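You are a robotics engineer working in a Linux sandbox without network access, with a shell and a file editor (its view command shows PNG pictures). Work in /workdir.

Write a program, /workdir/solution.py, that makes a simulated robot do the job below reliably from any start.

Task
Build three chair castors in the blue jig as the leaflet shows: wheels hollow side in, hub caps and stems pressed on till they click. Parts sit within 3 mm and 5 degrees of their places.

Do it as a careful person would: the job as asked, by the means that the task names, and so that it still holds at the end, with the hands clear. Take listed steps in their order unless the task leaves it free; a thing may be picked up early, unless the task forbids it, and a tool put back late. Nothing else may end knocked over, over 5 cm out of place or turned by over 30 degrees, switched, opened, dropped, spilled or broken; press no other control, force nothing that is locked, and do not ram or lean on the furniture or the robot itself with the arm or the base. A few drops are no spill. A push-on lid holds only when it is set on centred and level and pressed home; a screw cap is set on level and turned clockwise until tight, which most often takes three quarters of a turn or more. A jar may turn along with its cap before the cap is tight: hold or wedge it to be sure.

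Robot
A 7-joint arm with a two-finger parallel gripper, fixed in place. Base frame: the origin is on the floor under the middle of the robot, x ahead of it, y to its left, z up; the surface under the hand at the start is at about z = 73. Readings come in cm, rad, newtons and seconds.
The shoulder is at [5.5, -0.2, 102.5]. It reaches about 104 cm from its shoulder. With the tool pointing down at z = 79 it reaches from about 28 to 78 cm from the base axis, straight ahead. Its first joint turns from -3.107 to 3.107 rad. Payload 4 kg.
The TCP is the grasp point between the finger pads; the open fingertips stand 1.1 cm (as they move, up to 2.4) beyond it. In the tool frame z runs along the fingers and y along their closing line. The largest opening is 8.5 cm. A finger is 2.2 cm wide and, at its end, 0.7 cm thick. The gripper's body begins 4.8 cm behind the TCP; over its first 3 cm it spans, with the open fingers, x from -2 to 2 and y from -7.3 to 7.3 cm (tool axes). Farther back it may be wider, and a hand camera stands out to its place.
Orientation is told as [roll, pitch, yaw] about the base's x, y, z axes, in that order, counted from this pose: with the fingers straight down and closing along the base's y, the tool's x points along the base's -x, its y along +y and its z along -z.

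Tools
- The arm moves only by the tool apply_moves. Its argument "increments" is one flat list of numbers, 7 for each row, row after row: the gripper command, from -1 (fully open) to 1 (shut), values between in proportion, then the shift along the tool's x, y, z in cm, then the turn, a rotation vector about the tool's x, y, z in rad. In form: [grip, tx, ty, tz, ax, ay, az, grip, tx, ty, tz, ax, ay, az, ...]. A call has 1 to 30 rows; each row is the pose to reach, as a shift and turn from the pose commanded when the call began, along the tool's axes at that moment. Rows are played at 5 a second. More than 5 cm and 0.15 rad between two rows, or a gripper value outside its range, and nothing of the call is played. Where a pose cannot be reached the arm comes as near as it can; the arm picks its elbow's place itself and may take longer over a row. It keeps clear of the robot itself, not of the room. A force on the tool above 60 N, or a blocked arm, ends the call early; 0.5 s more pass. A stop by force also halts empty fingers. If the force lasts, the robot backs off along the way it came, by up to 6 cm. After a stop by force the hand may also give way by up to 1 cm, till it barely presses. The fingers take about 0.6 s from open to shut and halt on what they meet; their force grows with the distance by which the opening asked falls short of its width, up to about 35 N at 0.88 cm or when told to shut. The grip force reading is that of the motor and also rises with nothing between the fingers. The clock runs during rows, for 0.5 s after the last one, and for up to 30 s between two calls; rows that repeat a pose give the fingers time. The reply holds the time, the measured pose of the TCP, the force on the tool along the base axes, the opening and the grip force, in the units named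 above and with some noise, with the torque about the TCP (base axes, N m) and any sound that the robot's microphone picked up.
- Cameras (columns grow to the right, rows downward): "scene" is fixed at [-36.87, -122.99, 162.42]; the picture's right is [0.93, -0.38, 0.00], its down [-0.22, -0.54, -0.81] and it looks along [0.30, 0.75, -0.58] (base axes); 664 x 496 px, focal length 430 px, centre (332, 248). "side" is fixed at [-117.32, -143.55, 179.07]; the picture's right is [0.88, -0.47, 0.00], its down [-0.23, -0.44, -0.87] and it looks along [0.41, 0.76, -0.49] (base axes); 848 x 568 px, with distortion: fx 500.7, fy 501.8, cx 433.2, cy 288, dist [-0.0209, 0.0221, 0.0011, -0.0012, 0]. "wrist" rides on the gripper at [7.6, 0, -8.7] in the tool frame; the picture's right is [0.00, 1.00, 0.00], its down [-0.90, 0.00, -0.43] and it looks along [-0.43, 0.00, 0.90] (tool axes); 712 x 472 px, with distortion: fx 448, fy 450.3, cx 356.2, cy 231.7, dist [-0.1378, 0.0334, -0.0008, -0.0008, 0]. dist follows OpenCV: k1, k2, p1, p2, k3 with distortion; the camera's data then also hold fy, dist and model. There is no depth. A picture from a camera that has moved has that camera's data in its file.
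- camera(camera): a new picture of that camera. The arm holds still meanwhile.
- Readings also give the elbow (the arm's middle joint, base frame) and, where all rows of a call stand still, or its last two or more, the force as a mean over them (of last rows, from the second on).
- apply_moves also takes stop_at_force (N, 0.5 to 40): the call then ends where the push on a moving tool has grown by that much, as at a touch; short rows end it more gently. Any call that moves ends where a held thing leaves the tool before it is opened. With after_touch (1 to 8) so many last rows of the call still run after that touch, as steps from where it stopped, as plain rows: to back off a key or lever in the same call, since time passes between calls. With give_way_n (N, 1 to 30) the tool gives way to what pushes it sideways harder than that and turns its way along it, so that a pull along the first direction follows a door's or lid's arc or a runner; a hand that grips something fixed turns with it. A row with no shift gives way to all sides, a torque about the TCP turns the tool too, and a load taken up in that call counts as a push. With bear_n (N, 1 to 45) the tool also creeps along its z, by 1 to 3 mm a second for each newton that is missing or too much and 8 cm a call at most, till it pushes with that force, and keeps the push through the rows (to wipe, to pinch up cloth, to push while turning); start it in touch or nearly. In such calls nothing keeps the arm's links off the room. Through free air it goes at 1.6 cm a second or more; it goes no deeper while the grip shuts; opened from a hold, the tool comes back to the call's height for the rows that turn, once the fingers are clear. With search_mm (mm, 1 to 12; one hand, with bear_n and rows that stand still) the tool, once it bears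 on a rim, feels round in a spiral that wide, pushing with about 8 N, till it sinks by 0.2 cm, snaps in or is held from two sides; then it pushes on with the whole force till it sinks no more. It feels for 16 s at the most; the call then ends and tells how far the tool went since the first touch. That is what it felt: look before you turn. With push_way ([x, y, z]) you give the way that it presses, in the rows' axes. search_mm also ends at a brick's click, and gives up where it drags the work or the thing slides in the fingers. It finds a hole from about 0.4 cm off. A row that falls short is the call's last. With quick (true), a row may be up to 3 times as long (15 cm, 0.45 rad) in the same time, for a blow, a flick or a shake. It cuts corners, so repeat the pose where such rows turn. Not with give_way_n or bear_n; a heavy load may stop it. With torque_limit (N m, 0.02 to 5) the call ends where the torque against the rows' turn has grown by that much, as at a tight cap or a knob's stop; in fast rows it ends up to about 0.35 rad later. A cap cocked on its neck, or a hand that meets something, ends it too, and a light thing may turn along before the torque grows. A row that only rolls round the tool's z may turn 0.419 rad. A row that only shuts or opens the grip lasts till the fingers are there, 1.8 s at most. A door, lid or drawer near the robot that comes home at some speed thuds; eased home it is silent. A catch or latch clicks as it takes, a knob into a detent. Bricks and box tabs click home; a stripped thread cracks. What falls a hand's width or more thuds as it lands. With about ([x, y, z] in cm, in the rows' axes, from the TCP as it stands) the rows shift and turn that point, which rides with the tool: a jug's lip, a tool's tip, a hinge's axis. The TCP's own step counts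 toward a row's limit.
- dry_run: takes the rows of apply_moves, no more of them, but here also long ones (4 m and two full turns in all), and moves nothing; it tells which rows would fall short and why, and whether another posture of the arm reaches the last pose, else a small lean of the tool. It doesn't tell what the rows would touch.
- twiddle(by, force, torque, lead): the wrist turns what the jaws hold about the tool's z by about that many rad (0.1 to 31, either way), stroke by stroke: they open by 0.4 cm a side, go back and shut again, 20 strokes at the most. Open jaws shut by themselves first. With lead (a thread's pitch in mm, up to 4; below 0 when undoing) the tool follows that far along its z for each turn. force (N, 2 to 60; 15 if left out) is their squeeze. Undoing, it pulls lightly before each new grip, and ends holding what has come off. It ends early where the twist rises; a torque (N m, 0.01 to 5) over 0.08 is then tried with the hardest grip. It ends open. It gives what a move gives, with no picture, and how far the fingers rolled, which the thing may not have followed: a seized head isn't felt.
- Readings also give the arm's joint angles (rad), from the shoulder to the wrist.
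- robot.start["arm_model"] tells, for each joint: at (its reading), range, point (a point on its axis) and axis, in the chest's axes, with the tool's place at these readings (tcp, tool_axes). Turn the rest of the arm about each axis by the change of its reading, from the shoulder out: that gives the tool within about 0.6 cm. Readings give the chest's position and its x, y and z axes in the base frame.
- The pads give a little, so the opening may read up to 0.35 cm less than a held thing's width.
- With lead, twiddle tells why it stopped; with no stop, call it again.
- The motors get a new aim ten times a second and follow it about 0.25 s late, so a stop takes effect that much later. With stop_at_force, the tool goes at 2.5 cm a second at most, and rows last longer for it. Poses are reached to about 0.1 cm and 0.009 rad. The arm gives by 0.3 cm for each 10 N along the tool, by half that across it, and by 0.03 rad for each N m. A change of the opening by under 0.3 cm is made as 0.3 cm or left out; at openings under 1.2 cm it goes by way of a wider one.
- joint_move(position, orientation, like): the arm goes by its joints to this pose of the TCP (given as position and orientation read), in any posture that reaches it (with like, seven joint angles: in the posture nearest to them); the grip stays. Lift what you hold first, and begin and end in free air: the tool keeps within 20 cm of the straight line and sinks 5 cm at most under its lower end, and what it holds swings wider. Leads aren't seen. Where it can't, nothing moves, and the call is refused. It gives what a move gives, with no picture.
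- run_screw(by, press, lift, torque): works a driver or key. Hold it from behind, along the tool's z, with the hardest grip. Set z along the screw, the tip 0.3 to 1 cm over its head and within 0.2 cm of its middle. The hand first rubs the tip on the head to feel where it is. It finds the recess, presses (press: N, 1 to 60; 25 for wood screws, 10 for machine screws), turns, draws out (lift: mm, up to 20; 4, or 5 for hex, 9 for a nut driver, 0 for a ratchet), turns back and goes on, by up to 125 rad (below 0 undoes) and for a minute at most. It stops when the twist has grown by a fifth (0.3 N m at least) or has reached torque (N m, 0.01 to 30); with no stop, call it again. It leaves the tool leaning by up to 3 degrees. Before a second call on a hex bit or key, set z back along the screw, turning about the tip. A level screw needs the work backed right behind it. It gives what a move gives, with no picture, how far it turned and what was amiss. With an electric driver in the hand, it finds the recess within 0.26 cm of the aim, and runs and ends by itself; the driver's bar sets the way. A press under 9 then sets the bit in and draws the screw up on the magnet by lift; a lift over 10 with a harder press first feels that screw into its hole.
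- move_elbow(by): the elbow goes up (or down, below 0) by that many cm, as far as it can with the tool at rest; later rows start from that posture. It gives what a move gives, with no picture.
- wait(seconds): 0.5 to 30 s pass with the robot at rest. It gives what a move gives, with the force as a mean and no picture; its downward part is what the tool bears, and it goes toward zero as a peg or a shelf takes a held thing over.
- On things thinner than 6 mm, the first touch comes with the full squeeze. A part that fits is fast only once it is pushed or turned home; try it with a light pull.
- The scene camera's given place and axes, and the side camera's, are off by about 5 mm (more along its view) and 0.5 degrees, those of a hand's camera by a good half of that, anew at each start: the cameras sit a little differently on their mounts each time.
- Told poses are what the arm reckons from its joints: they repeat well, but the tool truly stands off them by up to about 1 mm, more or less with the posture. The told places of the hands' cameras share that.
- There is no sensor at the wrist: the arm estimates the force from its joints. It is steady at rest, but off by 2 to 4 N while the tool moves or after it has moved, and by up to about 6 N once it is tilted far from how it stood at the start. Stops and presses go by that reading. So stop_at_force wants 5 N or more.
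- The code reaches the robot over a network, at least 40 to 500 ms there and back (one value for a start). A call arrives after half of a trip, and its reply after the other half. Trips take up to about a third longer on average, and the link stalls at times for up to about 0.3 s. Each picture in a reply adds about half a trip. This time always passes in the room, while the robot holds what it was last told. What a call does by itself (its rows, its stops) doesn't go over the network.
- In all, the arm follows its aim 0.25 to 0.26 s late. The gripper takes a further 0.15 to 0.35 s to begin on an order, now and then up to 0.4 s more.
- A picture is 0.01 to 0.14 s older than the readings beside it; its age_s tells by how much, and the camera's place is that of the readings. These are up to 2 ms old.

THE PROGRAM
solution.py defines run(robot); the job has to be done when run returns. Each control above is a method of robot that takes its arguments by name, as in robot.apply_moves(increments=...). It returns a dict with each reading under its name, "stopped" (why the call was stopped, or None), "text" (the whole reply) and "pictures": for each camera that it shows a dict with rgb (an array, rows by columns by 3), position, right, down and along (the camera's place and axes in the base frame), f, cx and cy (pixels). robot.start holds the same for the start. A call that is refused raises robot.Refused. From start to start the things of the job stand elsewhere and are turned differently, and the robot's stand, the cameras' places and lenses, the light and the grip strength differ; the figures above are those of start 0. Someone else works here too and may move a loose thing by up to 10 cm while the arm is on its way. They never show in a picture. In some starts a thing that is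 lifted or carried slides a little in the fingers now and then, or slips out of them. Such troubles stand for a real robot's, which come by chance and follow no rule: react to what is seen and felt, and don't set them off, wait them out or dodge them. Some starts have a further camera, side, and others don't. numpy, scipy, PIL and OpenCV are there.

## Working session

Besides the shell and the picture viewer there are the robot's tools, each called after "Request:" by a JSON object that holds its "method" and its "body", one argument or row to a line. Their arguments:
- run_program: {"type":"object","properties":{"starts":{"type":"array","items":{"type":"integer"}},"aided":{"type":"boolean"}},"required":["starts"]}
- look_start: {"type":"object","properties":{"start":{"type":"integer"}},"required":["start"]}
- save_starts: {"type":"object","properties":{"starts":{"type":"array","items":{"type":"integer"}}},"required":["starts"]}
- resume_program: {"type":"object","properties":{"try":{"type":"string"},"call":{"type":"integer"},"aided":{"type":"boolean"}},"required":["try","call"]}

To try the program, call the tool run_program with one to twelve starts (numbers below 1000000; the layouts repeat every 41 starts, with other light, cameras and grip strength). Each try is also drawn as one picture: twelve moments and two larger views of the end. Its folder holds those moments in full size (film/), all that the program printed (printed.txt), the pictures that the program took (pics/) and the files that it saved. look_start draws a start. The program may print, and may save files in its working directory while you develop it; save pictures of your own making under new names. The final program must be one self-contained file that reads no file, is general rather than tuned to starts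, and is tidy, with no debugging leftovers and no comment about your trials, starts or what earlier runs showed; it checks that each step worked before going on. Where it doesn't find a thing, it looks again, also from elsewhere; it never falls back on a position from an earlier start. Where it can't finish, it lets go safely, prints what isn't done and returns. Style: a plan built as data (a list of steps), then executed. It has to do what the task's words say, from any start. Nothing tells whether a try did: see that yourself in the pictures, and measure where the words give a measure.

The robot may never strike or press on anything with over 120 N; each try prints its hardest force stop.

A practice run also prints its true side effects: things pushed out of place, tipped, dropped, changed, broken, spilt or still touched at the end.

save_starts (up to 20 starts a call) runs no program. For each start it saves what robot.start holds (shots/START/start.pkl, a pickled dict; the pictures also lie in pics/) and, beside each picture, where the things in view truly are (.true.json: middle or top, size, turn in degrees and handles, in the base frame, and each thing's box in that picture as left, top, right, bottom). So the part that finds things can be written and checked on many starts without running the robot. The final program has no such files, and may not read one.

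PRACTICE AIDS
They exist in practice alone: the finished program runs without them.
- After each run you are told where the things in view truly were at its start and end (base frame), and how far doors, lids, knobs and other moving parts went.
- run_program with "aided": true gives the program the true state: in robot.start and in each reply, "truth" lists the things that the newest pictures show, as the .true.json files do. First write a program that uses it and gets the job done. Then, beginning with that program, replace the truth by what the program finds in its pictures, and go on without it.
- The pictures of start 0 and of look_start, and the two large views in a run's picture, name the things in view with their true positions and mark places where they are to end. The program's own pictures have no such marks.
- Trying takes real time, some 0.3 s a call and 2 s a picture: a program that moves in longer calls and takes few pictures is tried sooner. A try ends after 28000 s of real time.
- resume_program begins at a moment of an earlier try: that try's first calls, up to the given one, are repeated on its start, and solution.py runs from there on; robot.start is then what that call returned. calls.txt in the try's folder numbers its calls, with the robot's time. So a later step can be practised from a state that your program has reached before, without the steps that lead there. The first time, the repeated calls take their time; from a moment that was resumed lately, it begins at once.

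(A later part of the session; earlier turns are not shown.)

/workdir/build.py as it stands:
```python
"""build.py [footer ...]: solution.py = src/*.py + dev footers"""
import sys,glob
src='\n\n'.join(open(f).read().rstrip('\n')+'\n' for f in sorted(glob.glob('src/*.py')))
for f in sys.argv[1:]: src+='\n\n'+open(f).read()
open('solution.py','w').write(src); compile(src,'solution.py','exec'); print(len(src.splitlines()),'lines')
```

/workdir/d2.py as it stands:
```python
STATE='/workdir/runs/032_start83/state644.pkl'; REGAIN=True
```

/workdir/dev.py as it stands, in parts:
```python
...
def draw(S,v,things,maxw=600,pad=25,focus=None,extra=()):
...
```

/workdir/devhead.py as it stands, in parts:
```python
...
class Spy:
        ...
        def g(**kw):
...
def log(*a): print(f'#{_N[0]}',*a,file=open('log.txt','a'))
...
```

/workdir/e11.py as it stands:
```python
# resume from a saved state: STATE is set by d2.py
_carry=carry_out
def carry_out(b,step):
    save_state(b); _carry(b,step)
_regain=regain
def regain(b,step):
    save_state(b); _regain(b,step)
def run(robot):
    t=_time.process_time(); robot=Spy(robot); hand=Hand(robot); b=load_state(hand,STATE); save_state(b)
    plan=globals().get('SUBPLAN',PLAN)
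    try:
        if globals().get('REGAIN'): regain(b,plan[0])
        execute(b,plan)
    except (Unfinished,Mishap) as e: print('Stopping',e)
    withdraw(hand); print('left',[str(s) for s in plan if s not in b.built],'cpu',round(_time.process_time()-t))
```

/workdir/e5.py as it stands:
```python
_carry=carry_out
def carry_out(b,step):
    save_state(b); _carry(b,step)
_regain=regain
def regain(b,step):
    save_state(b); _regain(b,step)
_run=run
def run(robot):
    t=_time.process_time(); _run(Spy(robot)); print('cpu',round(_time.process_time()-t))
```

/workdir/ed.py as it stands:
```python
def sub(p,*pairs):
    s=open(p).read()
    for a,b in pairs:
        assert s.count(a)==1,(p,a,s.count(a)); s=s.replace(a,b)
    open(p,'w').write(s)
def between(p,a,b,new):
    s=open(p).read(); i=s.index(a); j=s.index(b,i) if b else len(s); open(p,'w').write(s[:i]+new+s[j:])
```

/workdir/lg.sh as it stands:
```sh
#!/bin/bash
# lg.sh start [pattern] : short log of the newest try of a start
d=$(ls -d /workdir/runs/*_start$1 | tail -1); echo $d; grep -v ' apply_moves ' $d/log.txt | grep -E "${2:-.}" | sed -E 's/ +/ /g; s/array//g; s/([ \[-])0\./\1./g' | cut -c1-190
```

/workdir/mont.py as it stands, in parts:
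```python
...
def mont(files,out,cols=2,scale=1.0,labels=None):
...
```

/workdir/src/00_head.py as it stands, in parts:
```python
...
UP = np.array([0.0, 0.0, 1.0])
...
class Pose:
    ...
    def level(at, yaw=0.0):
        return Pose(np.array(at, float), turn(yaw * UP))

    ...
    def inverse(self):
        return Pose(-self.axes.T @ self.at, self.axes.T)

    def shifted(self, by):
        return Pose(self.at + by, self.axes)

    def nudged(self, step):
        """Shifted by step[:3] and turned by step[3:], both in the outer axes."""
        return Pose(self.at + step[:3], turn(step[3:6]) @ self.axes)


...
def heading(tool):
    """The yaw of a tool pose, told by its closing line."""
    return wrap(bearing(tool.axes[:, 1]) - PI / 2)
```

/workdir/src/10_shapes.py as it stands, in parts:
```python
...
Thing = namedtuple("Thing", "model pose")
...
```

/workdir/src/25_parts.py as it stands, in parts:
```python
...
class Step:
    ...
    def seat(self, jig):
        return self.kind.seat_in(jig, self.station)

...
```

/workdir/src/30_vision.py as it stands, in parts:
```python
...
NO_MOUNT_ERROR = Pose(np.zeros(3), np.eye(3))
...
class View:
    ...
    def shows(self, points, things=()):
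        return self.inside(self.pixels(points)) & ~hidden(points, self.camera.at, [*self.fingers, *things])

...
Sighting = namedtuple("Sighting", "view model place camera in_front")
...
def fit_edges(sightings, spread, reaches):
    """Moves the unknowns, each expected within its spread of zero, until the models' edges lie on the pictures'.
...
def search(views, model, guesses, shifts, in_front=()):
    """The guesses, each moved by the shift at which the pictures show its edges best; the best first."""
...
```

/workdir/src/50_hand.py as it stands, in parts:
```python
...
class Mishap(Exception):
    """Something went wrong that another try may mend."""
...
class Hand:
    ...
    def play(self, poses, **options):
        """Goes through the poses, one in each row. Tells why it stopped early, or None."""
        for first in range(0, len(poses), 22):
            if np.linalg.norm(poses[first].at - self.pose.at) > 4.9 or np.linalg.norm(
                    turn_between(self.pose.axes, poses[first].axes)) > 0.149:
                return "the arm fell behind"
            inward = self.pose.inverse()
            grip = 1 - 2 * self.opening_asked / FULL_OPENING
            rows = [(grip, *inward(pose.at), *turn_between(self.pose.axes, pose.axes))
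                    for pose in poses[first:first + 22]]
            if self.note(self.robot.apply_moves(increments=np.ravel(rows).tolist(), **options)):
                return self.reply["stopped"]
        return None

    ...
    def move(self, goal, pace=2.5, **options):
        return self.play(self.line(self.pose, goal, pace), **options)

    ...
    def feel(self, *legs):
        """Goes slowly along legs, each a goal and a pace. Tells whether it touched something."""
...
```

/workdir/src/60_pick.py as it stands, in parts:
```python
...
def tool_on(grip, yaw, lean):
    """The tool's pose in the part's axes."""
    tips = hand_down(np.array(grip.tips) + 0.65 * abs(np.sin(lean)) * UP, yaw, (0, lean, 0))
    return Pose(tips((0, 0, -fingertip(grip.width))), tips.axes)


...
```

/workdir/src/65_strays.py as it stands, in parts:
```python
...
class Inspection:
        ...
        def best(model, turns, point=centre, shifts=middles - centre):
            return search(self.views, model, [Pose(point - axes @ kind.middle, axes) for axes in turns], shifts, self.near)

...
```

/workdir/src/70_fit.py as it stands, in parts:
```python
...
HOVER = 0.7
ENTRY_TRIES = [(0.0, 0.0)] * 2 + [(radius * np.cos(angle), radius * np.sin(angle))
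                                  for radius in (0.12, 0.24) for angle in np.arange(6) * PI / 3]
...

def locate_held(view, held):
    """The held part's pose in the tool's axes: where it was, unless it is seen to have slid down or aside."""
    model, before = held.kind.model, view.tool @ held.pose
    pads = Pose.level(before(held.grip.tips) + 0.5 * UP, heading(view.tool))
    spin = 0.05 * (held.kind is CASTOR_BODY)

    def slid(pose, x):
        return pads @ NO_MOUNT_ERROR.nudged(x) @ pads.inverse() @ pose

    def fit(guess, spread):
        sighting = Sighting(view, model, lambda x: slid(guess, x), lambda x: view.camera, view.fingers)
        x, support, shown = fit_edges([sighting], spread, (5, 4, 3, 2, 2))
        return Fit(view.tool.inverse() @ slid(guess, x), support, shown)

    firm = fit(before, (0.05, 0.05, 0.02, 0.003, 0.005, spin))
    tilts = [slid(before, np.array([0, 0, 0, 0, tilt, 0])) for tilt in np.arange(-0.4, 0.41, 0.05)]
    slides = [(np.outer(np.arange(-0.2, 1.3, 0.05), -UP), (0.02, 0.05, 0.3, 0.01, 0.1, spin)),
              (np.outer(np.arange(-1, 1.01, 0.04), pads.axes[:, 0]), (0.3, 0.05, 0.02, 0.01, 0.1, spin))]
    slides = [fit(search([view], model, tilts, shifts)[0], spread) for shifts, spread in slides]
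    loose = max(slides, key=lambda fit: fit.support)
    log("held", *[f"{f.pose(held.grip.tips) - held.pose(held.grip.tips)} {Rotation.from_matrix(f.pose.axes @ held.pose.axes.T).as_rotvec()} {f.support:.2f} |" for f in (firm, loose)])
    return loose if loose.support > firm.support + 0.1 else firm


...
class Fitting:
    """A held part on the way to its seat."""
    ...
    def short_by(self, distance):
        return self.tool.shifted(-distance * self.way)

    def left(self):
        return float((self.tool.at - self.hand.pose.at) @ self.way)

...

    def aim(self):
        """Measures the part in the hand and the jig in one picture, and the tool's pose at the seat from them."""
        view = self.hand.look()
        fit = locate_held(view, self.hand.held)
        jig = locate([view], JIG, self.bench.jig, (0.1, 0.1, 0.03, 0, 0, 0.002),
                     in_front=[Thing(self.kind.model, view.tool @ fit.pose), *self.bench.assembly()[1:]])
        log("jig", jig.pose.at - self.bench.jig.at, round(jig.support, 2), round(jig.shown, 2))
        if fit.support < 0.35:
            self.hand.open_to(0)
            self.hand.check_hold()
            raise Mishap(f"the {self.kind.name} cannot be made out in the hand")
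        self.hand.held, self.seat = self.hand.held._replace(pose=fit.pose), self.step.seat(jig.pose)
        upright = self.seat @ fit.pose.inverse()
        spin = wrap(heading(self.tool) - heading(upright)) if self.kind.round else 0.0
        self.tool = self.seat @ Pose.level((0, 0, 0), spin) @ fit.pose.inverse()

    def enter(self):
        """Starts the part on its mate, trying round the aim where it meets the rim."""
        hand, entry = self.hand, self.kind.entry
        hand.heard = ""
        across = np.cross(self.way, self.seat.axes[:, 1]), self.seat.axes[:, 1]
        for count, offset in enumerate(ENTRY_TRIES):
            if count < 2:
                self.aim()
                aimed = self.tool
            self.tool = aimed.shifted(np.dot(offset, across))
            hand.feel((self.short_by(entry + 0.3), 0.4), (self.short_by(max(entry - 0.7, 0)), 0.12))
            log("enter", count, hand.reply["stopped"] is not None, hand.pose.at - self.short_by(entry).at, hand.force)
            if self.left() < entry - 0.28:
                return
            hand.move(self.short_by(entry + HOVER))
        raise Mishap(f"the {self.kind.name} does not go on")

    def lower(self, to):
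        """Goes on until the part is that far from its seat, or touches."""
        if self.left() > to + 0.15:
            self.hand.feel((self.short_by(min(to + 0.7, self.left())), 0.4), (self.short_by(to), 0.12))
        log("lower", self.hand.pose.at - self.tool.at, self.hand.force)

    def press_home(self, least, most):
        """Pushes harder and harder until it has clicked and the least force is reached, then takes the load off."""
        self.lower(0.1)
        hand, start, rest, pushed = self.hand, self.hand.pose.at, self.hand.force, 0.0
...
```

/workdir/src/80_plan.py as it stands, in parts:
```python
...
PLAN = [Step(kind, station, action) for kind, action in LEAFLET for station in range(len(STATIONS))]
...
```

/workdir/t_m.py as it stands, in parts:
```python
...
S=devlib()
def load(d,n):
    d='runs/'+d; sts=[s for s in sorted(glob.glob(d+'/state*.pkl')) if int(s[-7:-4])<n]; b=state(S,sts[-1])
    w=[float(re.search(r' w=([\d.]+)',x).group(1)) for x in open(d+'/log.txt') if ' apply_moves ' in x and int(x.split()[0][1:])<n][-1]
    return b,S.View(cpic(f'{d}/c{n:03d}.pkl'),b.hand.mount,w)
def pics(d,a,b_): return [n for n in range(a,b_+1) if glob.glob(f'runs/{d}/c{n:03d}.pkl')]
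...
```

```bash
cd /workdir && grep -E 'joint_move' runs/035_start*/log.txt | cut -c1-60,200-420; awk '{n=substr($1,2)+0} n>=24 && n<=50' runs/035_start134/log.txt | sed -E "s/apply_moves//; s/ w=.*q=/ q=/; s/\{'stop_at_force': 7.0\}/sf/; s/: the force on.*//" | cut -c1-170; echo "STATE='/workdir/runs/034_start125/state283.pkl'; REGAIN=True" > d2.py;  python build.py devhead.py e11.py d2.py
```

```text
runs/035_start134/log.txt:#2 joint_move t=8.1 {'position': [109.04] o=[0.002, 0.005, 2.946] f=[-0.6, -1.9, 0.5] w=8.51 g=0.0 q=[-0.3, 0.2, -0.1, 1.5, 0.0, 1.4, -0.0]  
runs/035_start98/log.txt:#2 joint_move t=8.6 {'position': [409.06] o=[0.0, 0.002, 3.133] f=[-1.6, 0.1, 1.4] w=8.52 g=0.0 q=[-0.1, 0.2, -0.1, 1.5, 0.0, 1.5, -0.0]  
#25  t=52.5 {} p=[42.22, -50.6, 93.97] o=[0.004, -0.002, 1.559] f=[-0.1, -0.2, -0.8] q=[-0.9, 0.8, 0.1, 0.9, -0.1, 1.4, -0.6]  
#26 cheapest the axle 0.54
#27  t=63.4 {} p=[61.89, -32.51, 83.47] o=[0.002, -0.002, 1.834] f=[1.4, 0.2, 1.5] q=[-0.5, 1.0, 0.1, 0.9, -0.1, 1.2, -0.7]  
#28 above axle of castor 1 0.8 0 (array([-0.094,  0.031,  0.   ]), 0.91)
#28 cheapest the axle 0.27
#29  t=67.4 sf p=[61.87, -32.63, 78.82] o=[0.0, 0.0, 1.572] f=[0.8, 0.0, 1.1] q=[-0.5, 1.0, 0.1, 1.0, -0.1, 1.1, -1.0]  
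#30 down [ 0.058 -0.     0.   ] 0.89 0.99 [ 0.038 -0.039 -0.019]
#31  t=68.9 {} p=[61.87, -32.63, 78.82] o=[0.0, 0.0, 1.572] f=[1.1, 0.1, 1.4] q=[-0.5, 1.0, 0.1, 1.0, -0.1, 1.1, -1.0]  
#31 shut 0.81 [-0.038 -0.017 -0.019]
#31 cheapest the seat 0.01
#32  t=72.9 {} p=[48.62, -34.05, 80.62] o=[0.0, 0.004, 2.357] f=[0.0, -0.2, 0.8] q=[-0.7, 0.8, -0.1, 1.5, 0.1, 0.9, -0.2]  
#33 held [0.013 0.004 0.003] [-0. -0. -0.] 0.82 | [0.164 0.001 0.003] [-0.002 -0.05   0.   ] 0.95 |
#33 jig [-0.024  0.026 -0.02 ] 0.89 0.57
#34  t=75.2 sf p=[48.26, -33.83, 80.31] o=[-0.002, 0.044, 2.356] f=[0.6, -1.6, 1.9] q=[-0.7, 0.8, -0.1, 1.5, 0.1, 0.8, -0.2] stopped in row 7
#34 enter 0 True [-0.079 -0.055  0.355] [ 0.6 -1.6  1.9]
#35  t=75.9 {} p=[48.37, -33.69, 80.64] o=[0.0, 0.056, 2.356] f=[-0.2, -0.3, -0.9] q=[-0.7, 0.8, -0.1, 1.5, 0.1, 0.8, -0.2]  
#36 held [-0.054  0.003  0.002] [ 0.    -0.007  0.   ] 0.76 | [-0.017 -0.001  0.003] [-0.001 -0.024 -0.   ] 0.95 |
#36 jig [-0.031  0.02  -0.007] 0.89 0.56
#37  t=78.2 sf p=[48.32, -33.81, 79.81] o=[-0.002, 0.072, 2.358] f=[1.4, -0.2, 2.0] q=[-0.7, 0.8, -0.1, 1.6, 0.1, 0.7, -0.2] stopped in row 7
#37 enter 1 True [ 0.018 -0.055 -0.157] [ 1.4 -0.2  2. ]
#38  t=79.0 {} p=[48.17, -33.67, 80.63] o=[0.0, 0.072, 2.358] f=[-0.5, -1.4, 1.1] q=[-0.7, 0.8, -0.1, 1.6, 0.1, 0.7, -0.2]  
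#39  t=81.1 sf p=[48.46, -33.81, 80.24] o=[-0.007, 0.079, 2.356] f=[-0.1, -0.8, 0.3] q=[-0.7, 0.8, -0.1, 1.6, 0.1, 0.7, -0.2] stopped in row 8
#39 enter 2 True [ 0.038 -0.055  0.273] [-0.1 -0.8  0.3]
#40  t=81.9 {} p=[48.48, -33.74, 80.67] o=[0.0, 0.071, 2.358] f=[0.0, -0.9, 0.5] q=[-0.7, 0.8, -0.1, 1.6, 0.1, 0.8, -0.2]  
#41  t=84.0 sf p=[48.37, -33.74, 80.28] o=[-0.002, 0.071, 2.358] f=[-0.4, 0.4, 0.8] q=[-0.7, 0.8, -0.1, 1.6, 0.1, 0.7, -0.2] stopped in row 7
#41 enter 3 True [ 0.008 -0.089  0.313] [-0.4  0.4  0.8]
#42  t=84.7 {} p=[48.34, -33.62, 80.6] o=[-0.007, 0.079, 2.356] f=[0.6, 0.6, 0.5] q=[-0.7, 0.8, -0.1, 1.6, 0.1, 0.7, -0.2]  
#43  t=86.8 sf p=[48.27, -33.64, 80.26] o=[-0.002, 0.072, 2.358] f=[1.4, -0.3, 0.5] q=[-0.7, 0.8, -0.1, 1.6, 0.1, 0.7, -0.2] stopped in row 8
#43 enter 4 True [0.028 0.011 0.293] [ 1.4 -0.3  0.5]
#44  t=87.5 {} p=[48.21, -33.6, 80.68] o=[-0.002, 0.072, 2.358] f=[-0.2, -1.1, -0.2] q=[-0.7, 0.8, -0.1, 1.6, 0.1, 0.7, -0.2]  
#45  t=89.5 sf p=[48.21, -33.83, 80.25] o=[-0.004, 0.078, 2.358] f=[1.1, -1.7, 2.4] q=[-0.7, 0.8, -0.1, 1.6, 0.1, 0.7, -0.2] stopped in row 7
#45 enter 5 True [ 0.028 -0.075  0.283] [ 1.1 -1.7  2.4]
#46  t=90.2 {} p=[48.13, -33.7, 80.7] o=[0.0, 0.075, 2.358] f=[-0.7, -0.1, 1.0] q=[-0.7, 0.8, -0.1, 1.6, 0.1, 0.7, -0.2]  
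#47  t=92.2 sf p=[48.33, -33.9, 80.24] o=[0.002, 0.072, 2.358] f=[0.5, -0.3, 1.6] q=[-0.7, 0.8, -0.1, 1.6, 0.1, 0.7, -0.2] stopped in row 7
#47 enter 6 True [ 0.088 -0.041  0.273] [ 0.5 -0.3  1.6]
#48  t=92.9 {} p=[48.15, -33.76, 80.66] o=[-0.003, 0.079, 2.356] f=[0.6, -0.4, 1.0] q=[-0.7, 0.8, -0.1, 1.6, 0.1, 0.7, -0.2]  
#49  t=95.0 sf p=[48.38, -33.93, 80.23] o=[-0.01, 0.073, 2.356] f=[0.4, -1.1, 2.1] q=[-0.7, 0.8, -0.1, 1.6, 0.1, 0.7, -0.2] stopped in row 7
#49 enter 7 True [ 0.018 -0.071  0.263] [ 0.4 -1.1  2.1]
#50  t=95.7 {} p=[48.37, -33.8, 80.65] o=[0.002, 0.072, 2.358] f=[0.3, -0.5, 0.2] q=[-0.7, 0.8, -0.1, 1.6, 0.1, 0.8, -0.2]  
2158 lines
```

Request:
{"method": "resume_program", "body": {
  "try": "034_start125",
  "call": 283
}}

```text
start 125: the program ran to its end; ended at 788 s after 96 calls; force stops 0; side effects: none; picture: runs/036_start125/film.png
truly, at the start (base frame, cm): 
truly, at the end (base frame, cm): axle pin middle [23.4, -59.4, 76.7], turned 94.0 degrees; castor wheel middle [29.4, -53.4, 75.1], turned 92.0 degrees; castor wheel middle [29.4, -53.4, 78.0], turned -105.0 degrees; castor body middle [22.1, -58.6, 76.6], turned -134.0 degrees; axle pin middle [17.4, -65.4, 76.7], turned 156.0 degrees; castor wheel middle [17.4, -65.4, 75.1], turned 129.0 degrees; castor wheel middle [17.4, -65.4, 78.0], turned -117.0 degrees; castor body middle [28.2, -52.6, 76.6], turned -135.0 degrees; axle pin middle [29.4, -53.4, 76.7], turned -62.0 degrees; castor wheel middle [23.4, -59.4, 75.1], turned -19.0 degrees; castor wheel middle [23.4, -59.4, 78.0], turned -121.0 degrees; castor body middle [16.2, -64.6, 76.6], turned -135.0 degrees; hub cap middle [23.4, -59.4, 79.5], turned -131.0 degrees; castor stem middle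 [24.1, -50.7, 76.6], turned -135.0 degrees; hub cap middle [29.4, -53.4, 79.5], turned 0.0 degrees; castor stem middle [12.1, -62.8, 76.6], turned -135.0 degrees
left [] cpu 9
```

```bash
cd /workdir && cat > t_a.py <<'E'
from t_m import *
ims=[];lab=[]
for d,n,n0,lean in (('035_start134',33,30,0),('035_start134',36,30,0),('034_start129',63,60,np.radians(16)),('034_start129',46-1,42,0)):
    if not pics(d,n,n): continue
    b,v=load(d,n); k=S.AXLE_PIN; g=k.grips[0]
    pose=S.tool_on(g,0,lean).inverse(); before=v.tool@pose
    if before.lean>.1: pose=S.tool_on(g,0,-lean).inverse(); before=v.tool@pose
    pads=S.Pose.level(before(g.tips)+.5*S.UP,S.heading(v.tool))
    slid=lambda p,x: pads@S.NO_MOUNT_ERROR.nudged(x)@pads.inverse()@p
    print(d,n)
    for dz in (0,-.15,-.3,-.45,-.6):
        gs=before.shifted(dz*S.UP); best=None
        for tilt in (-.05,0,.05):
          for dx in (-.15,0,.15):
            g0=slid(gs,np.array([dx,0,0,0,tilt,0]))
            s=S.Sighting(v,k.model,lambda x:slid(g0,x),lambda x:v.camera,v.fingers)
            x,sup,sh=S.fit_edges([s],(.3,.05,.001,.01,.1,0),(5,4,3,2,2))
            if best is None or sup>best[0]: best=(sup,x[0]+dx,x[4]+tilt,slid(g0,x))
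        print('  dz',dz,np.round(best[:3],3))
        if dz in(0,-.3): ims.append(draw(S,v,[S.Thing(k.model,best[3])],maxw=300,pad=15)); lab.append(f'{n} {dz}')
mont.mont(ims,'v/a.png',4,1,labels=lab)
E
timeout 550 python t_a.py | head -40
```

```text
035_start134 33
  dz 0 [ 0.94  -0.14  -0.049]
  dz -0.15 [ 0.95  -0.041 -0.036]
  dz -0.3 [ 0.967  0.058 -0.024]
  dz -0.45 [ 0.927  0.174 -0.011]
  dz -0.6 [0.904 0.285 0.   ]
035_start134 36
  dz 0 [ 0.941 -0.131 -0.073]
  dz -0.15 [ 0.941 -0.047 -0.06 ]
  dz -0.3 [ 0.95   0.039 -0.048]
  dz -0.45 [ 0.935  0.132 -0.037]
  dz -0.6 [ 0.873  0.233 -0.026]
034_start129 63
  dz 0 [ 0.724 -0.041 -0.003]
  dz -0.15 [0.731 0.009 0.004]
  dz -0.3 [0.727 0.058 0.009]
  dz -0.45 [0.674 0.1   0.019]
  dz -0.6 [0.703 0.161 0.02 ]
034_start129 45
  dz 0 [0.894 0.049 0.003]
  dz -0.15 [0.908 0.156 0.013]
  dz -0.3 [0.798 0.252 0.023]
  dz -0.45 [ 0.688  0.209 -0.005]
  dz -0.6 [ 0.605  0.137 -0.039]
```

View /workdir/v/a.png

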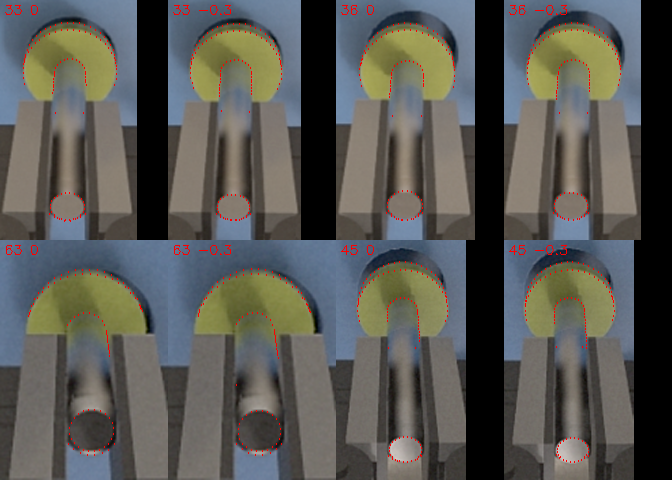

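```bash
cd /workdir && cat > p_.py <<'E'
from ed import *
sub('src/70_fit.py',
('''def locate_held(view, held):
    """The held part's pose in the tool's axes: where it was, unless it is seen to have slid down or aside."""
''','''def locate_held(view, held, height_felt):
    """The held part's pose in the tool's axes: where it was, unless it is seen to have slid down or aside."""
'''),
('''    slides = [(np.outer(np.arange(-0.2, 1.3, 0.05), -UP), (0.02, 0.05, 0.3, 0.01, 0.1, spin)),
              (np.outer(np.arange(-1, 1.01, 0.04), pads.axes[:, 0]), (0.3, 0.05, 0.02, 0.01, 0.1, spin))]
    slides = [fit(search([view], model, tilts, shifts)[0], spread) for shifts, spread in slides]
    loose = max(slides, key=lambda fit: fit.support)
''','''    slides = [(np.outer(np.arange(-1, 1.01, 0.04), pads.axes[:, 0]), (0.3, 0.05, 0.02, 0.01, 0.1, spin))]
    if not height_felt:
        slides.append((np.outer(np.arange(-0.2, 1.3, 0.05), -UP), (0.02, 0.05, 0.3, 0.01, 0.1, spin)))
    fits = [fit(search([view], model, tilts, shifts)[0], spread) for shifts, spread in slides]
    loose = max(fits, key=lambda fit: fit.support)
'''),
('''    return loose if loose.support > firm.support + 0.1 else firm
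''','''    return loose if height_felt or loose.support > firm.support + 0.1 else firm
'''),
('''    def aim(self):''','''    def aim(self, height_felt):'''),
('locate_held(view, self.hand.held)','locate_held(view, self.hand.held, height_felt)'))
between('src/70_fit.py','    def enter(self):','    def lower(self, to):','''    def enter(self):
        """Starts the part on its mate, trying round the aim where it meets the rim.

        A part that meets the rim early has slid down in the fingers, which a picture from above hardly shows.
        """
        hand, entry = self.hand, self.kind.entry
        across = np.cross(self.way, self.seat.axes[:, 1]), self.seat.axes[:, 1]
        offsets, height_felt, hand.heard = list(ENTRY_TRIES), False, ""
        while offsets:
            offset = offsets.pop(0)
            if not any(offset):
                self.aim(height_felt)
                aimed = self.tool
            self.tool = aimed.shifted(np.dot(offset, across))
            hand.feel((self.short_by(entry + 0.3), 0.4), (self.short_by(max(entry - 0.7, 0)), 0.12))
            log("enter", len(ENTRY_TRIES) - len(offsets) - 1, hand.reply["stopped"] is not None, hand.pose.at - self.short_by(entry).at, hand.force)
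            early = self.left() - entry
            if early < -0.28:
                return
            hand.move(self.short_by(entry + HOVER + max(early, 0)))
            if early > 0.17 and self.way[2] < -0.9 and not height_felt:
                hand.held = hand.held._replace(pose=hand.held.pose.shifted(early * self.way @ hand.pose.axes))
                offsets, height_felt = list(ENTRY_TRIES), True
        raise Mishap(f"the {self.kind.name} does not go on")

''')
E
python p_.py; ls runs/035_start134/state0* runs/034_start129/state0* | tr '\n' ' '; cat > d2.py <<'E'
STATE='/workdir/runs/035_start134/state026.pkl'; SUBPLAN=PLAN[:1]
E
python build.py devhead.py e11.py d2.py
```

```text
runs/034_start129/state026.pkl runs/034_start129/state038.pkl runs/034_start129/state050.pkl runs/034_start129/state092.pkl runs/035_start134/state026.pkl runs/035_start134/state062.pkl runs/035_start134/state083.pkl runs/035_start134/state095.pkl 2167 lines
```

Request:
{"method": "resume_program", "body": {
  "try": "035_start134",
  "call": 26
}}

```text
start 134: the program ran to its end; ended at 75 s after 13 calls; force stops 0; side effects: none; picture: runs/037_start134/film.png
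truly, at the start (base frame, cm): 
truly, at the end (base frame, cm): 
left [] cpu 1
```

```bash
cd /workdir && bash lg.sh 134 | head; grep -c . runs/037_start134/log.txt;  cat > d2.py <<'E'
STATE='/workdir/runs/035_start134/state026.pkl'; SUBPLAN=PLAN[:1]
_enter=Fitting.enter
E
cat runs/035_start134/calls.txt | sed -n 26,36p
```

```text
/workdir/runs/037_start134
#26 cheapest the axle .54
#28 above axle of castor 1 .8 0 (([-.039, .012, . ]), .9)
#28 cheapest the axle .27
#30 down [-.016 -.001 . ] .85 .99 [-.019 -.029 -.043]
#31 shut .81 [-.017 .001 -.043]
#31 cheapest the seat .01
#33 held [-.011 .001 .001] [-. -. .] .79 | [-.013 -.005 .242] [-.001 -.03 . ] .93 |
#33 jig [-.036 .037 -.02 ] .89 .57
#34 enter 0 False [-.022 -.062 -.42 ] [-1.2 -.2 1.8]
21
26 52.5 s camera
27 63.4 s apply_moves
28 63.4 s camera
29 67.4 s apply_moves
30 67.5 s camera
31 68.9 s apply_moves
32 72.9 s apply_moves
33 73.0 s camera
34 75.2 s apply_moves
35 75.9 s apply_moves
36 76.0 s camera
```

```bash
cd /workdir && cat > d2.py <<'E'
STATE='/workdir/runs/035_start134/state026.pkl'; SUBPLAN=PLAN[:1]
_lh=locate_held
def locate_held(v,h,f): return _lh(v,h,True)
E
python build.py devhead.py e11.py d2.py
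```

```text
2169 lines
```

Request:
{"method": "resume_program", "body": {
  "try": "035_start134",
  "call": 26
}}

```text
start 134: the program ran to its end; ended at 75 s after 13 calls; force stops 0; side effects: none; picture: runs/038_start134/film.png
truly, at the start (base frame, cm): 
truly, at the end (base frame, cm): 
left [] cpu 1
```

```bash
cd /workdir && bash lg.sh 134 'held|enter|lower|after' | head -20; python build.py devhead.py e5.py
```

```text
/workdir/runs/038_start134
#33 held [-.013 -.008 .001] [ . -.003 -. ] .93 | [-.011 -.007 -.002] [ .001 -.005 -. ] .94 |
#34 enter 0 False [-.041 -.048 -.483] [-.7 . 2.1]
#35 lower [-.021 -.038 .007] [-1.8 . 7.1]
#38 after [ .008 .039 -.076] [ . -.002 . ] .92 .85
2158 lines
```

```bash
cd /workdir && cat >> d2.py <<'E'
_br=Fitting.bring
def bring(self):
    _br(self); h=self.hand; h.held=h.held._replace(pose=h.held.pose.shifted(0.35*UP@h.pose.axes))
Fitting.bring=bring
E
python build.py devhead.py e11.py d2.py
```

```text
2173 lines
```

Request:
{"method": "resume_program", "body": {
  "try": "035_start134",
  "call": 26
}}

```text
start 134: the program ran to its end; ended at 84 s after 21 calls; force stops 0; side effects: none; picture: runs/039_start134/film.png
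truly, at the start (base frame, cm): 
truly, at the end (base frame, cm): 
left [] cpu 2
```

```bash
cd /workdir && bash lg.sh 134 'held|enter|lower|after' | head -20; python build.py devhead.py e5.py
```

```text
/workdir/runs/039_start134
#33 held [ .11 -. .01] [-. .003 -. ] .75 | [ .224 .001 -.002] [-. -.03 . ] .90 |
#34 enter 0 True [ .035 -.062 -.104] [ 1. -.6 2.1]
#36 held [-.008 .002 .005] [ .001 -.002 . ] .89 | [ .001 -.002 .002] [ .002 -.006 . ] .88 |
#37 enter 1 False [ .046 -.104 -.12 ] [.4 .4 5.9]
#39 enter 2 True [ .026 -.014 .33 ] [ .3 -.4 2.2]
#41 held [-.058 -.009 -.003] [-. -.004 -. ] .81 | [-.198 -.006 -.009] [.001 .047 . ] .92 |
#42 enter 0 False [-.036 .032 -.431] [.1 .2 .7]
#43 lower [ .044 -.018 .039] [-2.1 -.4 6.4]
#46 after [-.002 .013 -.064] [-. -.001 . ] .93 .85
2158 lines
```

Request:
{"method": "run_program", "body": {
  "starts": [135,136,137,138,139,140,141,142,164,165,166,167]
}}

```text
start 135: the program ran to its end; ended at 834 s after 427 calls; force stops 0; side effects: none; picture: runs/040_start135/film.png
truly, at the start (base frame, cm): 
truly, at the end (base frame, cm): axle pin middle [31.5, -58.3, 76.7], turned -71.0 degrees; castor wheel middle [37.5, -52.4, 75.1], turned -132.0 degrees; castor wheel middle [31.5, -58.3, 78.0], turned -58.0 degrees; castor body middle [30.3, -57.6, 76.6], turned -135.0 degrees; axle pin middle [37.5, -52.4, 76.7], turned 56.0 degrees; castor wheel middle [31.5, -58.3, 75.1], turned -67.0 degrees; castor wheel middle [37.5, -52.4, 78.0], turned -45.0 degrees; castor body middle [36.3, -51.6, 76.6], turned -135.0 degrees; axle pin middle [43.5, -46.3, 76.7], turned -171.0 degrees; castor wheel middle [43.5, -46.4, 75.1], turned 125.0 degrees; castor wheel middle [43.5, -46.3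, 78.0], turned -6.0 degrees; castor body middle [42.3, -45.6, 76.6], turned -135.0 degrees; hub cap middle [43.5, -46.3, 79.5], turned -31.0 degrees; castor stem middle [26.2, -55.7, 76.6], turned -135.0 degrees; hub cap middle [37.5, -52.4, 79.5], turned 106.0 degrees; castor stem middle [32.2, -49.7, 76.6], turned -135.0 degrees
At the hub cap of castor 3: the hub cap is not where it was seen.
At the hub cap of castor 3: the hub cap is no longer between the fingers.
All three castors are built.
cpu 49

start 136: the program ran to its end; ended at 646 s after 354 calls; force stops 0; side effects: none; picture: runs/040_start136/film.png
truly, at the start (base frame, cm): 
truly, at the end (base frame, cm): axle pin middle [36.5, -46.3, 76.7], turned 55.0 degrees; castor wheel middle [30.5, -52.4, 75.1], turned 162.0 degrees; castor wheel middle [24.4, -58.3, 78.0], turned -128.0 degrees; castor body middle [29.2, -51.5, 76.6], turned -135.0 degrees; axle pin middle [30.5, -52.3, 76.7], turned 139.0 degrees; castor wheel middle [36.5, -46.4, 75.1], turned -76.0 degrees; castor wheel middle [30.5, -52.3, 78.0], turned -135.0 degrees; castor body middle [35.2, -45.6, 76.6], turned -134.0 degrees; axle pin middle [24.4, -58.4, 76.7], turned -148.0 degrees; castor wheel middle [24.4, -58.4, 75.1], turned -90.0 degrees; castor wheel middle [36.5, -46.4, 78.0], turned -120.0 degrees; castor body middle [23.2, -57.6, 76.6], turned -134.0 degrees; hub cap middle [36.5, -46.3, 79.5], turned -50.0 degrees; castor stem middle [19.1, -55.8, 76.6], turned -134.0 degrees; hub cap middle [24.4, -58.4, 79.5], turned 85.0 degrees; castor stem middle [25.1, -49.7, 76.6], turned -135.0 degrees
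At the lower wheel of castor 2: the lower wheel is no longer between the fingers.
All three castors are built.
cpu 45

start 137: the program ran to its end; ended at 566 s after 313 calls; force stops 0; side effects: none; picture: runs/040_start137/film.png
truly, at the start (base frame, cm): 
truly, at the end (base frame, cm): axle pin middle [20.9, -54.8, 76.7], turned -143.0 degrees; castor wheel middle [33.0, -42.8, 75.1], turned -163.0 degrees; castor wheel middle [33.0, -42.8, 78.0], turned -134.0 degrees; castor body middle [19.7, -54.0, 76.6], turned -135.0 degrees; axle pin middle [26.9, -48.8, 76.7], turned 168.0 degrees; castor wheel middle [26.9, -48.8, 75.1], turned -83.0 degrees; castor wheel middle [27.0, -48.8, 78.0], turned -99.0 degrees; castor body middle [25.7, -48.0, 76.6], turned -135.0 degrees; axle pin middle [33.0, -42.8, 76.7], turned 33.0 degrees; castor wheel middle [20.9, -54.8, 75.1], turned 178.0 degrees; castor wheel middle [21.0, -54.8, 78.0], turned -126.0 degrees; castor body middle [31.7, -42.0, 76.6], turned -135.0 degrees; hub cap middle [20.9, -54.8, 79.5], turned 49.0 degrees; castor stem middle [27.6, -40.2, 76.6], turned -135.0 degrees; hub cap middle [26.9, -48.8, 79.5], turned 141.0 degrees; castor stem middle [21.6, -46.1, 76.6], turned -135.0 degrees
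All three castors are built.
cpu 37

start 138: the program ran to its end; ended at 664 s after 318 calls; force stops 0; side effects: none; picture: runs/040_start138/film.png
truly, at the start (base frame, cm): 
truly, at the end (base frame, cm): axle pin middle [48.5, -15.5, 76.7], turned 49.0 degrees; castor wheel middle [48.5, -15.5, 75.1], turned -133.0 degrees; castor wheel middle [48.5, -7.0, 78.0], turned -57.0 degrees; castor body middle [47.1, -7.3, 76.6], turned -90.0 degrees; axle pin middle [48.5, -7.0, 76.7], turned -128.0 degrees; castor wheel middle [48.6, -23.9, 75.1], turned -85.0 degrees; castor wheel middle [48.5, -15.5, 78.0], turned -106.0 degrees; castor body middle [47.1, -24.3, 76.6], turned -90.0 degrees; axle pin middle [48.6, -24.0, 76.7], turned 101.0 degrees; castor wheel middle [48.5, -7.0, 75.1], turned 159.0 degrees; castor wheel middle [48.6, -23.9, 78.0], turned -89.0 degrees; castor body middle [47.1, -15.8, 76.6], turned -89.0 degrees; hub cap middle [48.5, -15.5, 79.5], turned 129.0 degrees; castor stem middle [42.9, -8.9, 76.6], turned -90.0 degrees; hub cap middle [48.5, -7.0, 79.5], turned 4.0 degrees; castor stem middle [42.9, -25.9, 76.6], turned -90.0 degrees
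All three castors are built.
cpu 36

start 139: the program ran to its end; ended at 635 s after 330 calls; force stops 0; side effects: none; picture: runs/040_start139/film.png
truly, at the start (base frame, cm): 
truly, at the end (base frame, cm): axle pin middle [58.6, -20.4, 76.7], turned 146.0 degrees; castor wheel middle [58.6, -20.5, 75.1], turned -73.0 degrees; castor wheel middle [58.6, -11.9, 78.0], turned -52.0 degrees; castor body middle [57.1, -29.3, 76.6], turned -90.0 degrees; castor wheel middle [58.6, -28.9, 75.1], turned -85.0 degrees; castor wheel middle [58.5, -20.4, 78.0], turned -72.0 degrees; castor body middle [57.1, -12.3, 76.6], turned -90.0 degrees; axle pin middle [58.6, -29.0, 76.7], turned 147.0 degrees; castor wheel middle [58.6, -11.9, 75.1], turned -2.0 degrees; castor wheel middle [58.6, -28.9, 78.0], turned -64.0 degrees; castor body middle [57.1, -20.8, 76.6], turned -89.0 degrees; hub cap middle [58.6, -20.4, 79.5], turned -26.0 degrees; castor stem middle [52.9, -22.4, 76.6], turned -89.0 degrees; hub cap middle [58.6, -28.9, 79.5], turned -34.0 degrees; castor stem middle [52.9, -13.9, 76.6], turned -90.0 degrees; hub cap middle [58.5, -12.0, 79.5], turned 150.0 degrees
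All three castors are built.
cpu 37

start 140: the program ran to its end; ended at 584 s after 312 calls; force stops 0; side effects: none; picture: runs/040_start140/film.png
truly, at the start (base frame, cm): 
truly, at the end (base frame, cm): axle pin middle [48.5, -25.5, 76.7], turned -167.0 degrees; castor wheel middle [48.5, -17.0, 75.1], turned -165.0 degrees; castor wheel middle [48.5, -25.5, 78.0], turned -70.0 degrees; castor body middle [47.1, -34.3, 76.6], turned -90.0 degrees; axle pin middle [48.5, -34.0, 76.7], turned -79.0 degrees; castor wheel middle [48.6, -34.0, 75.1], turned 5.0 degrees; castor wheel middle [48.5, -16.9, 78.0], turned -43.0 degrees; castor body middle [47.1, -25.8, 76.6], turned -89.0 degrees; axle pin middle [48.5, -17.0, 76.7], turned -156.0 degrees; castor wheel middle [48.6, -25.4, 75.1], turned 125.0 degrees; castor wheel middle [48.5, -34.0, 78.0], turned -75.0 degrees; castor body middle [47.1, -17.3, 76.6], turned -90.0 degrees; hub cap middle [48.5, -17.0, 79.5], turned -114.0 degrees; castor stem middle [43.0, -27.5, 76.6], turned -89.0 degrees; hub cap middle [48.5, -25.5, 79.5], turned 10.0 degrees; castor stem middle [42.9, -35.9, 76.6], turned -90.0 degrees
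All three castors are built.
cpu 34

start 141: the program ran to its end; ended at 607 s after 316 calls; force stops 0; side effects: none; picture: runs/040_start141/film.png
truly, at the start (base frame, cm): 
truly, at the end (base frame, cm): axle pin middle [43.5, -30.5, 76.7], turned -148.0 degrees; castor wheel middle [43.6, -30.5, 75.1], turned -77.0 degrees; castor wheel middle [43.6, -21.9, 78.0], turned -60.0 degrees; castor body middle [42.1, -22.3, 76.6], turned -90.0 degrees; axle pin middle [43.5, -22.0, 76.7], turned -10.0 degrees; castor wheel middle [43.6, -39.0, 75.1], turned 37.0 degrees; castor wheel middle [43.6, -39.0, 78.0], turned -79.0 degrees; castor body middle [42.1, -30.8, 76.6], turned -90.0 degrees; axle pin middle [43.5, -39.0, 76.7], turned 76.0 degrees; castor wheel middle [43.6, -21.9, 75.1], turned 163.0 degrees; castor wheel middle [43.6, -30.5, 78.0], turned -64.0 degrees; castor body middle [42.1, -39.3, 76.6], turned -90.0 degrees; hub cap middle [43.5, -39.0, 79.5], turned 167.0 degrees; castor stem middle [37.9, -32.4, 76.6], turned -90.0 degrees; hub cap middle [43.5, -30.5, 79.5], turned -133.0 degrees; castor stem middle [37.9, -40.9, 76.6], turned -90.0 degrees
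All three castors are built.
cpu 36

start 142: the program ran to its end; ended at 690 s after 330 calls; force stops 0; side effects: none; picture: runs/040_start142/film.png
truly, at the start (base frame, cm): 
truly, at the end (base frame, cm): axle pin middle [29.4, -39.3, 76.7], turned -57.0 degrees; castor wheel middle [23.4, -45.3, 75.1], turned -39.0 degrees; castor wheel middle [23.4, -45.2, 78.0], turned -134.0 degrees; castor body middle [22.2, -44.5, 76.6], turned -135.0 degrees; axle pin middle [17.4, -51.3, 76.7], turned -53.0 degrees; castor wheel middle [29.4, -39.3, 75.1], turned 53.0 degrees; castor wheel middle [29.4, -39.3, 78.0], turned -133.0 degrees; castor body middle [28.2, -38.5, 76.6], turned -135.0 degrees; axle pin middle [23.4, -45.2, 76.7], turned -102.0 degrees; castor wheel middle [17.4, -51.3, 75.1], turned 81.0 degrees; castor wheel middle [17.4, -51.2, 78.0], turned -126.0 degrees; castor body middle [16.2, -50.5, 76.6], turned -135.0 degrees; hub cap middle [29.4, -39.3, 79.5], turned -167.0 degrees; castor stem middle [24.1, -36.6, 76.6], turned -135.0 degrees; hub cap middle [23.4, -45.2, 79.5], turned -59.0 degrees; castor stem middle [18.1, -42.6, 76.6], turned -135.0 degrees
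At the lower wheel of castor 1: the lower wheel is not where it was seen.
All three castors are built.
cpu 35

start 164: the program ran to its end; ended at 562 s after 316 calls; force stops 0; side effects: none; picture: runs/040_start164/film.png
truly, at the start (base frame, cm): 
truly, at the end (base frame, cm): axle pin middle [43.6, -22.0, 76.7], turned -77.0 degrees; castor wheel middle [43.6, -30.5, 75.1], turned -109.0 degrees; castor wheel middle [43.6, -21.9, 78.0], turned -35.0 degrees; castor body middle [42.1, -39.3, 76.6], turned -90.0 degrees; axle pin middle [43.5, -39.0, 76.7], turned -30.0 degrees; castor wheel middle [43.5, -21.9, 75.1], turned 82.0 degrees; castor wheel middle [43.5, -30.5, 78.0], turned -79.0 degrees; castor body middle [42.1, -30.8, 76.6], turned -90.0 degrees; axle pin middle [43.5, -30.5, 76.7], turned -58.0 degrees; castor wheel middle [43.5, -39.0, 75.1], turned -115.0 degrees; castor wheel middle [43.6, -38.9, 78.0], turned -75.0 degrees; castor body middle [42.1, -22.3, 76.6], turned -90.0 degrees; hub cap middle [43.6, -22.0, 79.5], turned -151.0 degrees; castor stem middle [37.9, -32.4, 76.6], turned -90.0 degrees; hub cap middle [43.5, -30.5, 79.5], turned 153.0 degrees; castor stem middle [37.9, -40.9, 76.6], turned -90.0 degrees
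All three castors are built.
cpu 36

start 165: the program ran to its end; ended at 571 s after 315 calls; force stops 0; side effects: none; picture: runs/040_start165/film.png
truly, at the start (base frame, cm): 
truly, at the end (base frame, cm): axle pin middle [40.0, -42.8, 76.7], turned -110.0 degrees; castor wheel middle [34.0, -48.8, 75.1], turned -149.0 degrees; castor wheel middle [40.0, -42.8, 78.0], turned -127.0 degrees; castor body middle [32.8, -48.0, 76.6], turned -135.0 degrees; axle pin middle [34.0, -48.8, 76.7], turned -150.0 degrees; castor wheel middle [28.1, -54.8, 75.1], turned -120.0 degrees; castor wheel middle [34.0, -48.8, 78.0], turned -141.0 degrees; castor body middle [38.8, -42.0, 76.6], turned -135.0 degrees; axle pin middle [28.0, -54.8, 76.7], turned -101.0 degrees; castor wheel middle [40.0, -42.8, 75.1], turned -164.0 degrees; castor wheel middle [28.0, -54.8, 78.0], turned -135.0 degrees; castor body middle [26.8, -54.0, 76.6], turned -135.0 degrees; hub cap middle [28.0, -54.8, 79.5], turned 179.0 degrees; castor stem middle [22.7, -52.2, 76.6], turned -135.0 degrees; hub cap middle [40.0, -42.8, 79.5], turned -47.0 degrees; castor stem middle [28.7, -46.2, 76.6], turned -135.0 degrees
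All three castors are built.
cpu 34

start 166: the program ran to its end; ended at 590 s after 307 calls; force stops 0; side effects: none; picture: runs/040_start166/film.png
truly, at the start (base frame, cm): 
truly, at the end (base frame, cm): axle pin middle [17.4, -65.4, 76.7], turned 91.0 degrees; castor wheel middle [29.4, -53.4, 75.1], turned 90.0 degrees; castor wheel middle [29.4, -53.4, 78.0], turned -112.0 degrees; castor body middle [22.2, -58.6, 76.6], turned -135.0 degrees; axle pin middle [23.4, -59.4, 76.7], turned 114.0 degrees; castor wheel middle [17.4, -65.4, 75.1], turned 129.0 degrees; castor wheel middle [23.4, -59.4, 78.0], turned -105.0 degrees; castor body middle [28.2, -52.6, 76.6], turned -135.0 degrees; axle pin middle [29.4, -53.4, 76.7], turned 151.0 degrees; castor wheel middle [23.4, -59.4, 75.1], turned -19.0 degrees; castor wheel middle [17.4, -65.4, 78.0], turned -123.0 degrees; castor body middle [16.2, -64.6, 76.6], turned -135.0 degrees; hub cap middle [23.4, -59.4, 79.5], turned -131.0 degrees; castor stem middle [24.1, -50.7, 76.6], turned -135.0 degrees; hub cap middle [29.4, -53.4, 79.5], turned -6.0 degrees; castor stem middle [12.1, -62.8, 76.6], turned -135.0 degrees
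All three castors are built.
cpu 30

start 167: the program ran to its end; ended at 638 s after 326 calls; force stops 0; side effects: none; picture: runs/040_start167/film.png
truly, at the start (base frame, cm): 
truly, at the end (base frame, cm): axle pin middle [43.6, -25.5, 76.7], turned -102.0 degrees; castor wheel middle [43.5, -17.0, 75.1], turned 135.0 degrees; castor wheel middle [43.5, -17.0, 78.0], turned -71.0 degrees; castor body middle [42.1, -34.3, 76.6], turned -89.0 degrees; axle pin middle [43.5, -17.0, 76.7], turned -134.0 degrees; castor wheel middle [43.6, -34.0, 75.1], turned -58.0 degrees; castor wheel middle [43.6, -25.5, 78.0], turned -69.0 degrees; castor body middle [42.1, -25.8, 76.6], turned -90.0 degrees; axle pin middle [43.5, -34.0, 76.7], turned 128.0 degrees; castor wheel middle [43.6, -25.5, 75.1], turned 80.0 degrees; castor wheel middle [43.5, -33.9, 78.0], turned -76.0 degrees; castor body middle [42.1, -17.3, 76.6], turned -90.0 degrees; hub cap middle [43.5, -17.0, 79.5], turned -67.0 degrees; castor stem middle [37.9, -18.9, 76.6], turned -90.0 degrees; hub cap middle [43.5, -34.0, 79.5], turned -88.0 degrees; castor stem middle [37.9, -35.9, 76.6], turned -89.0 degrees
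All three castors are built.
cpu 39
```

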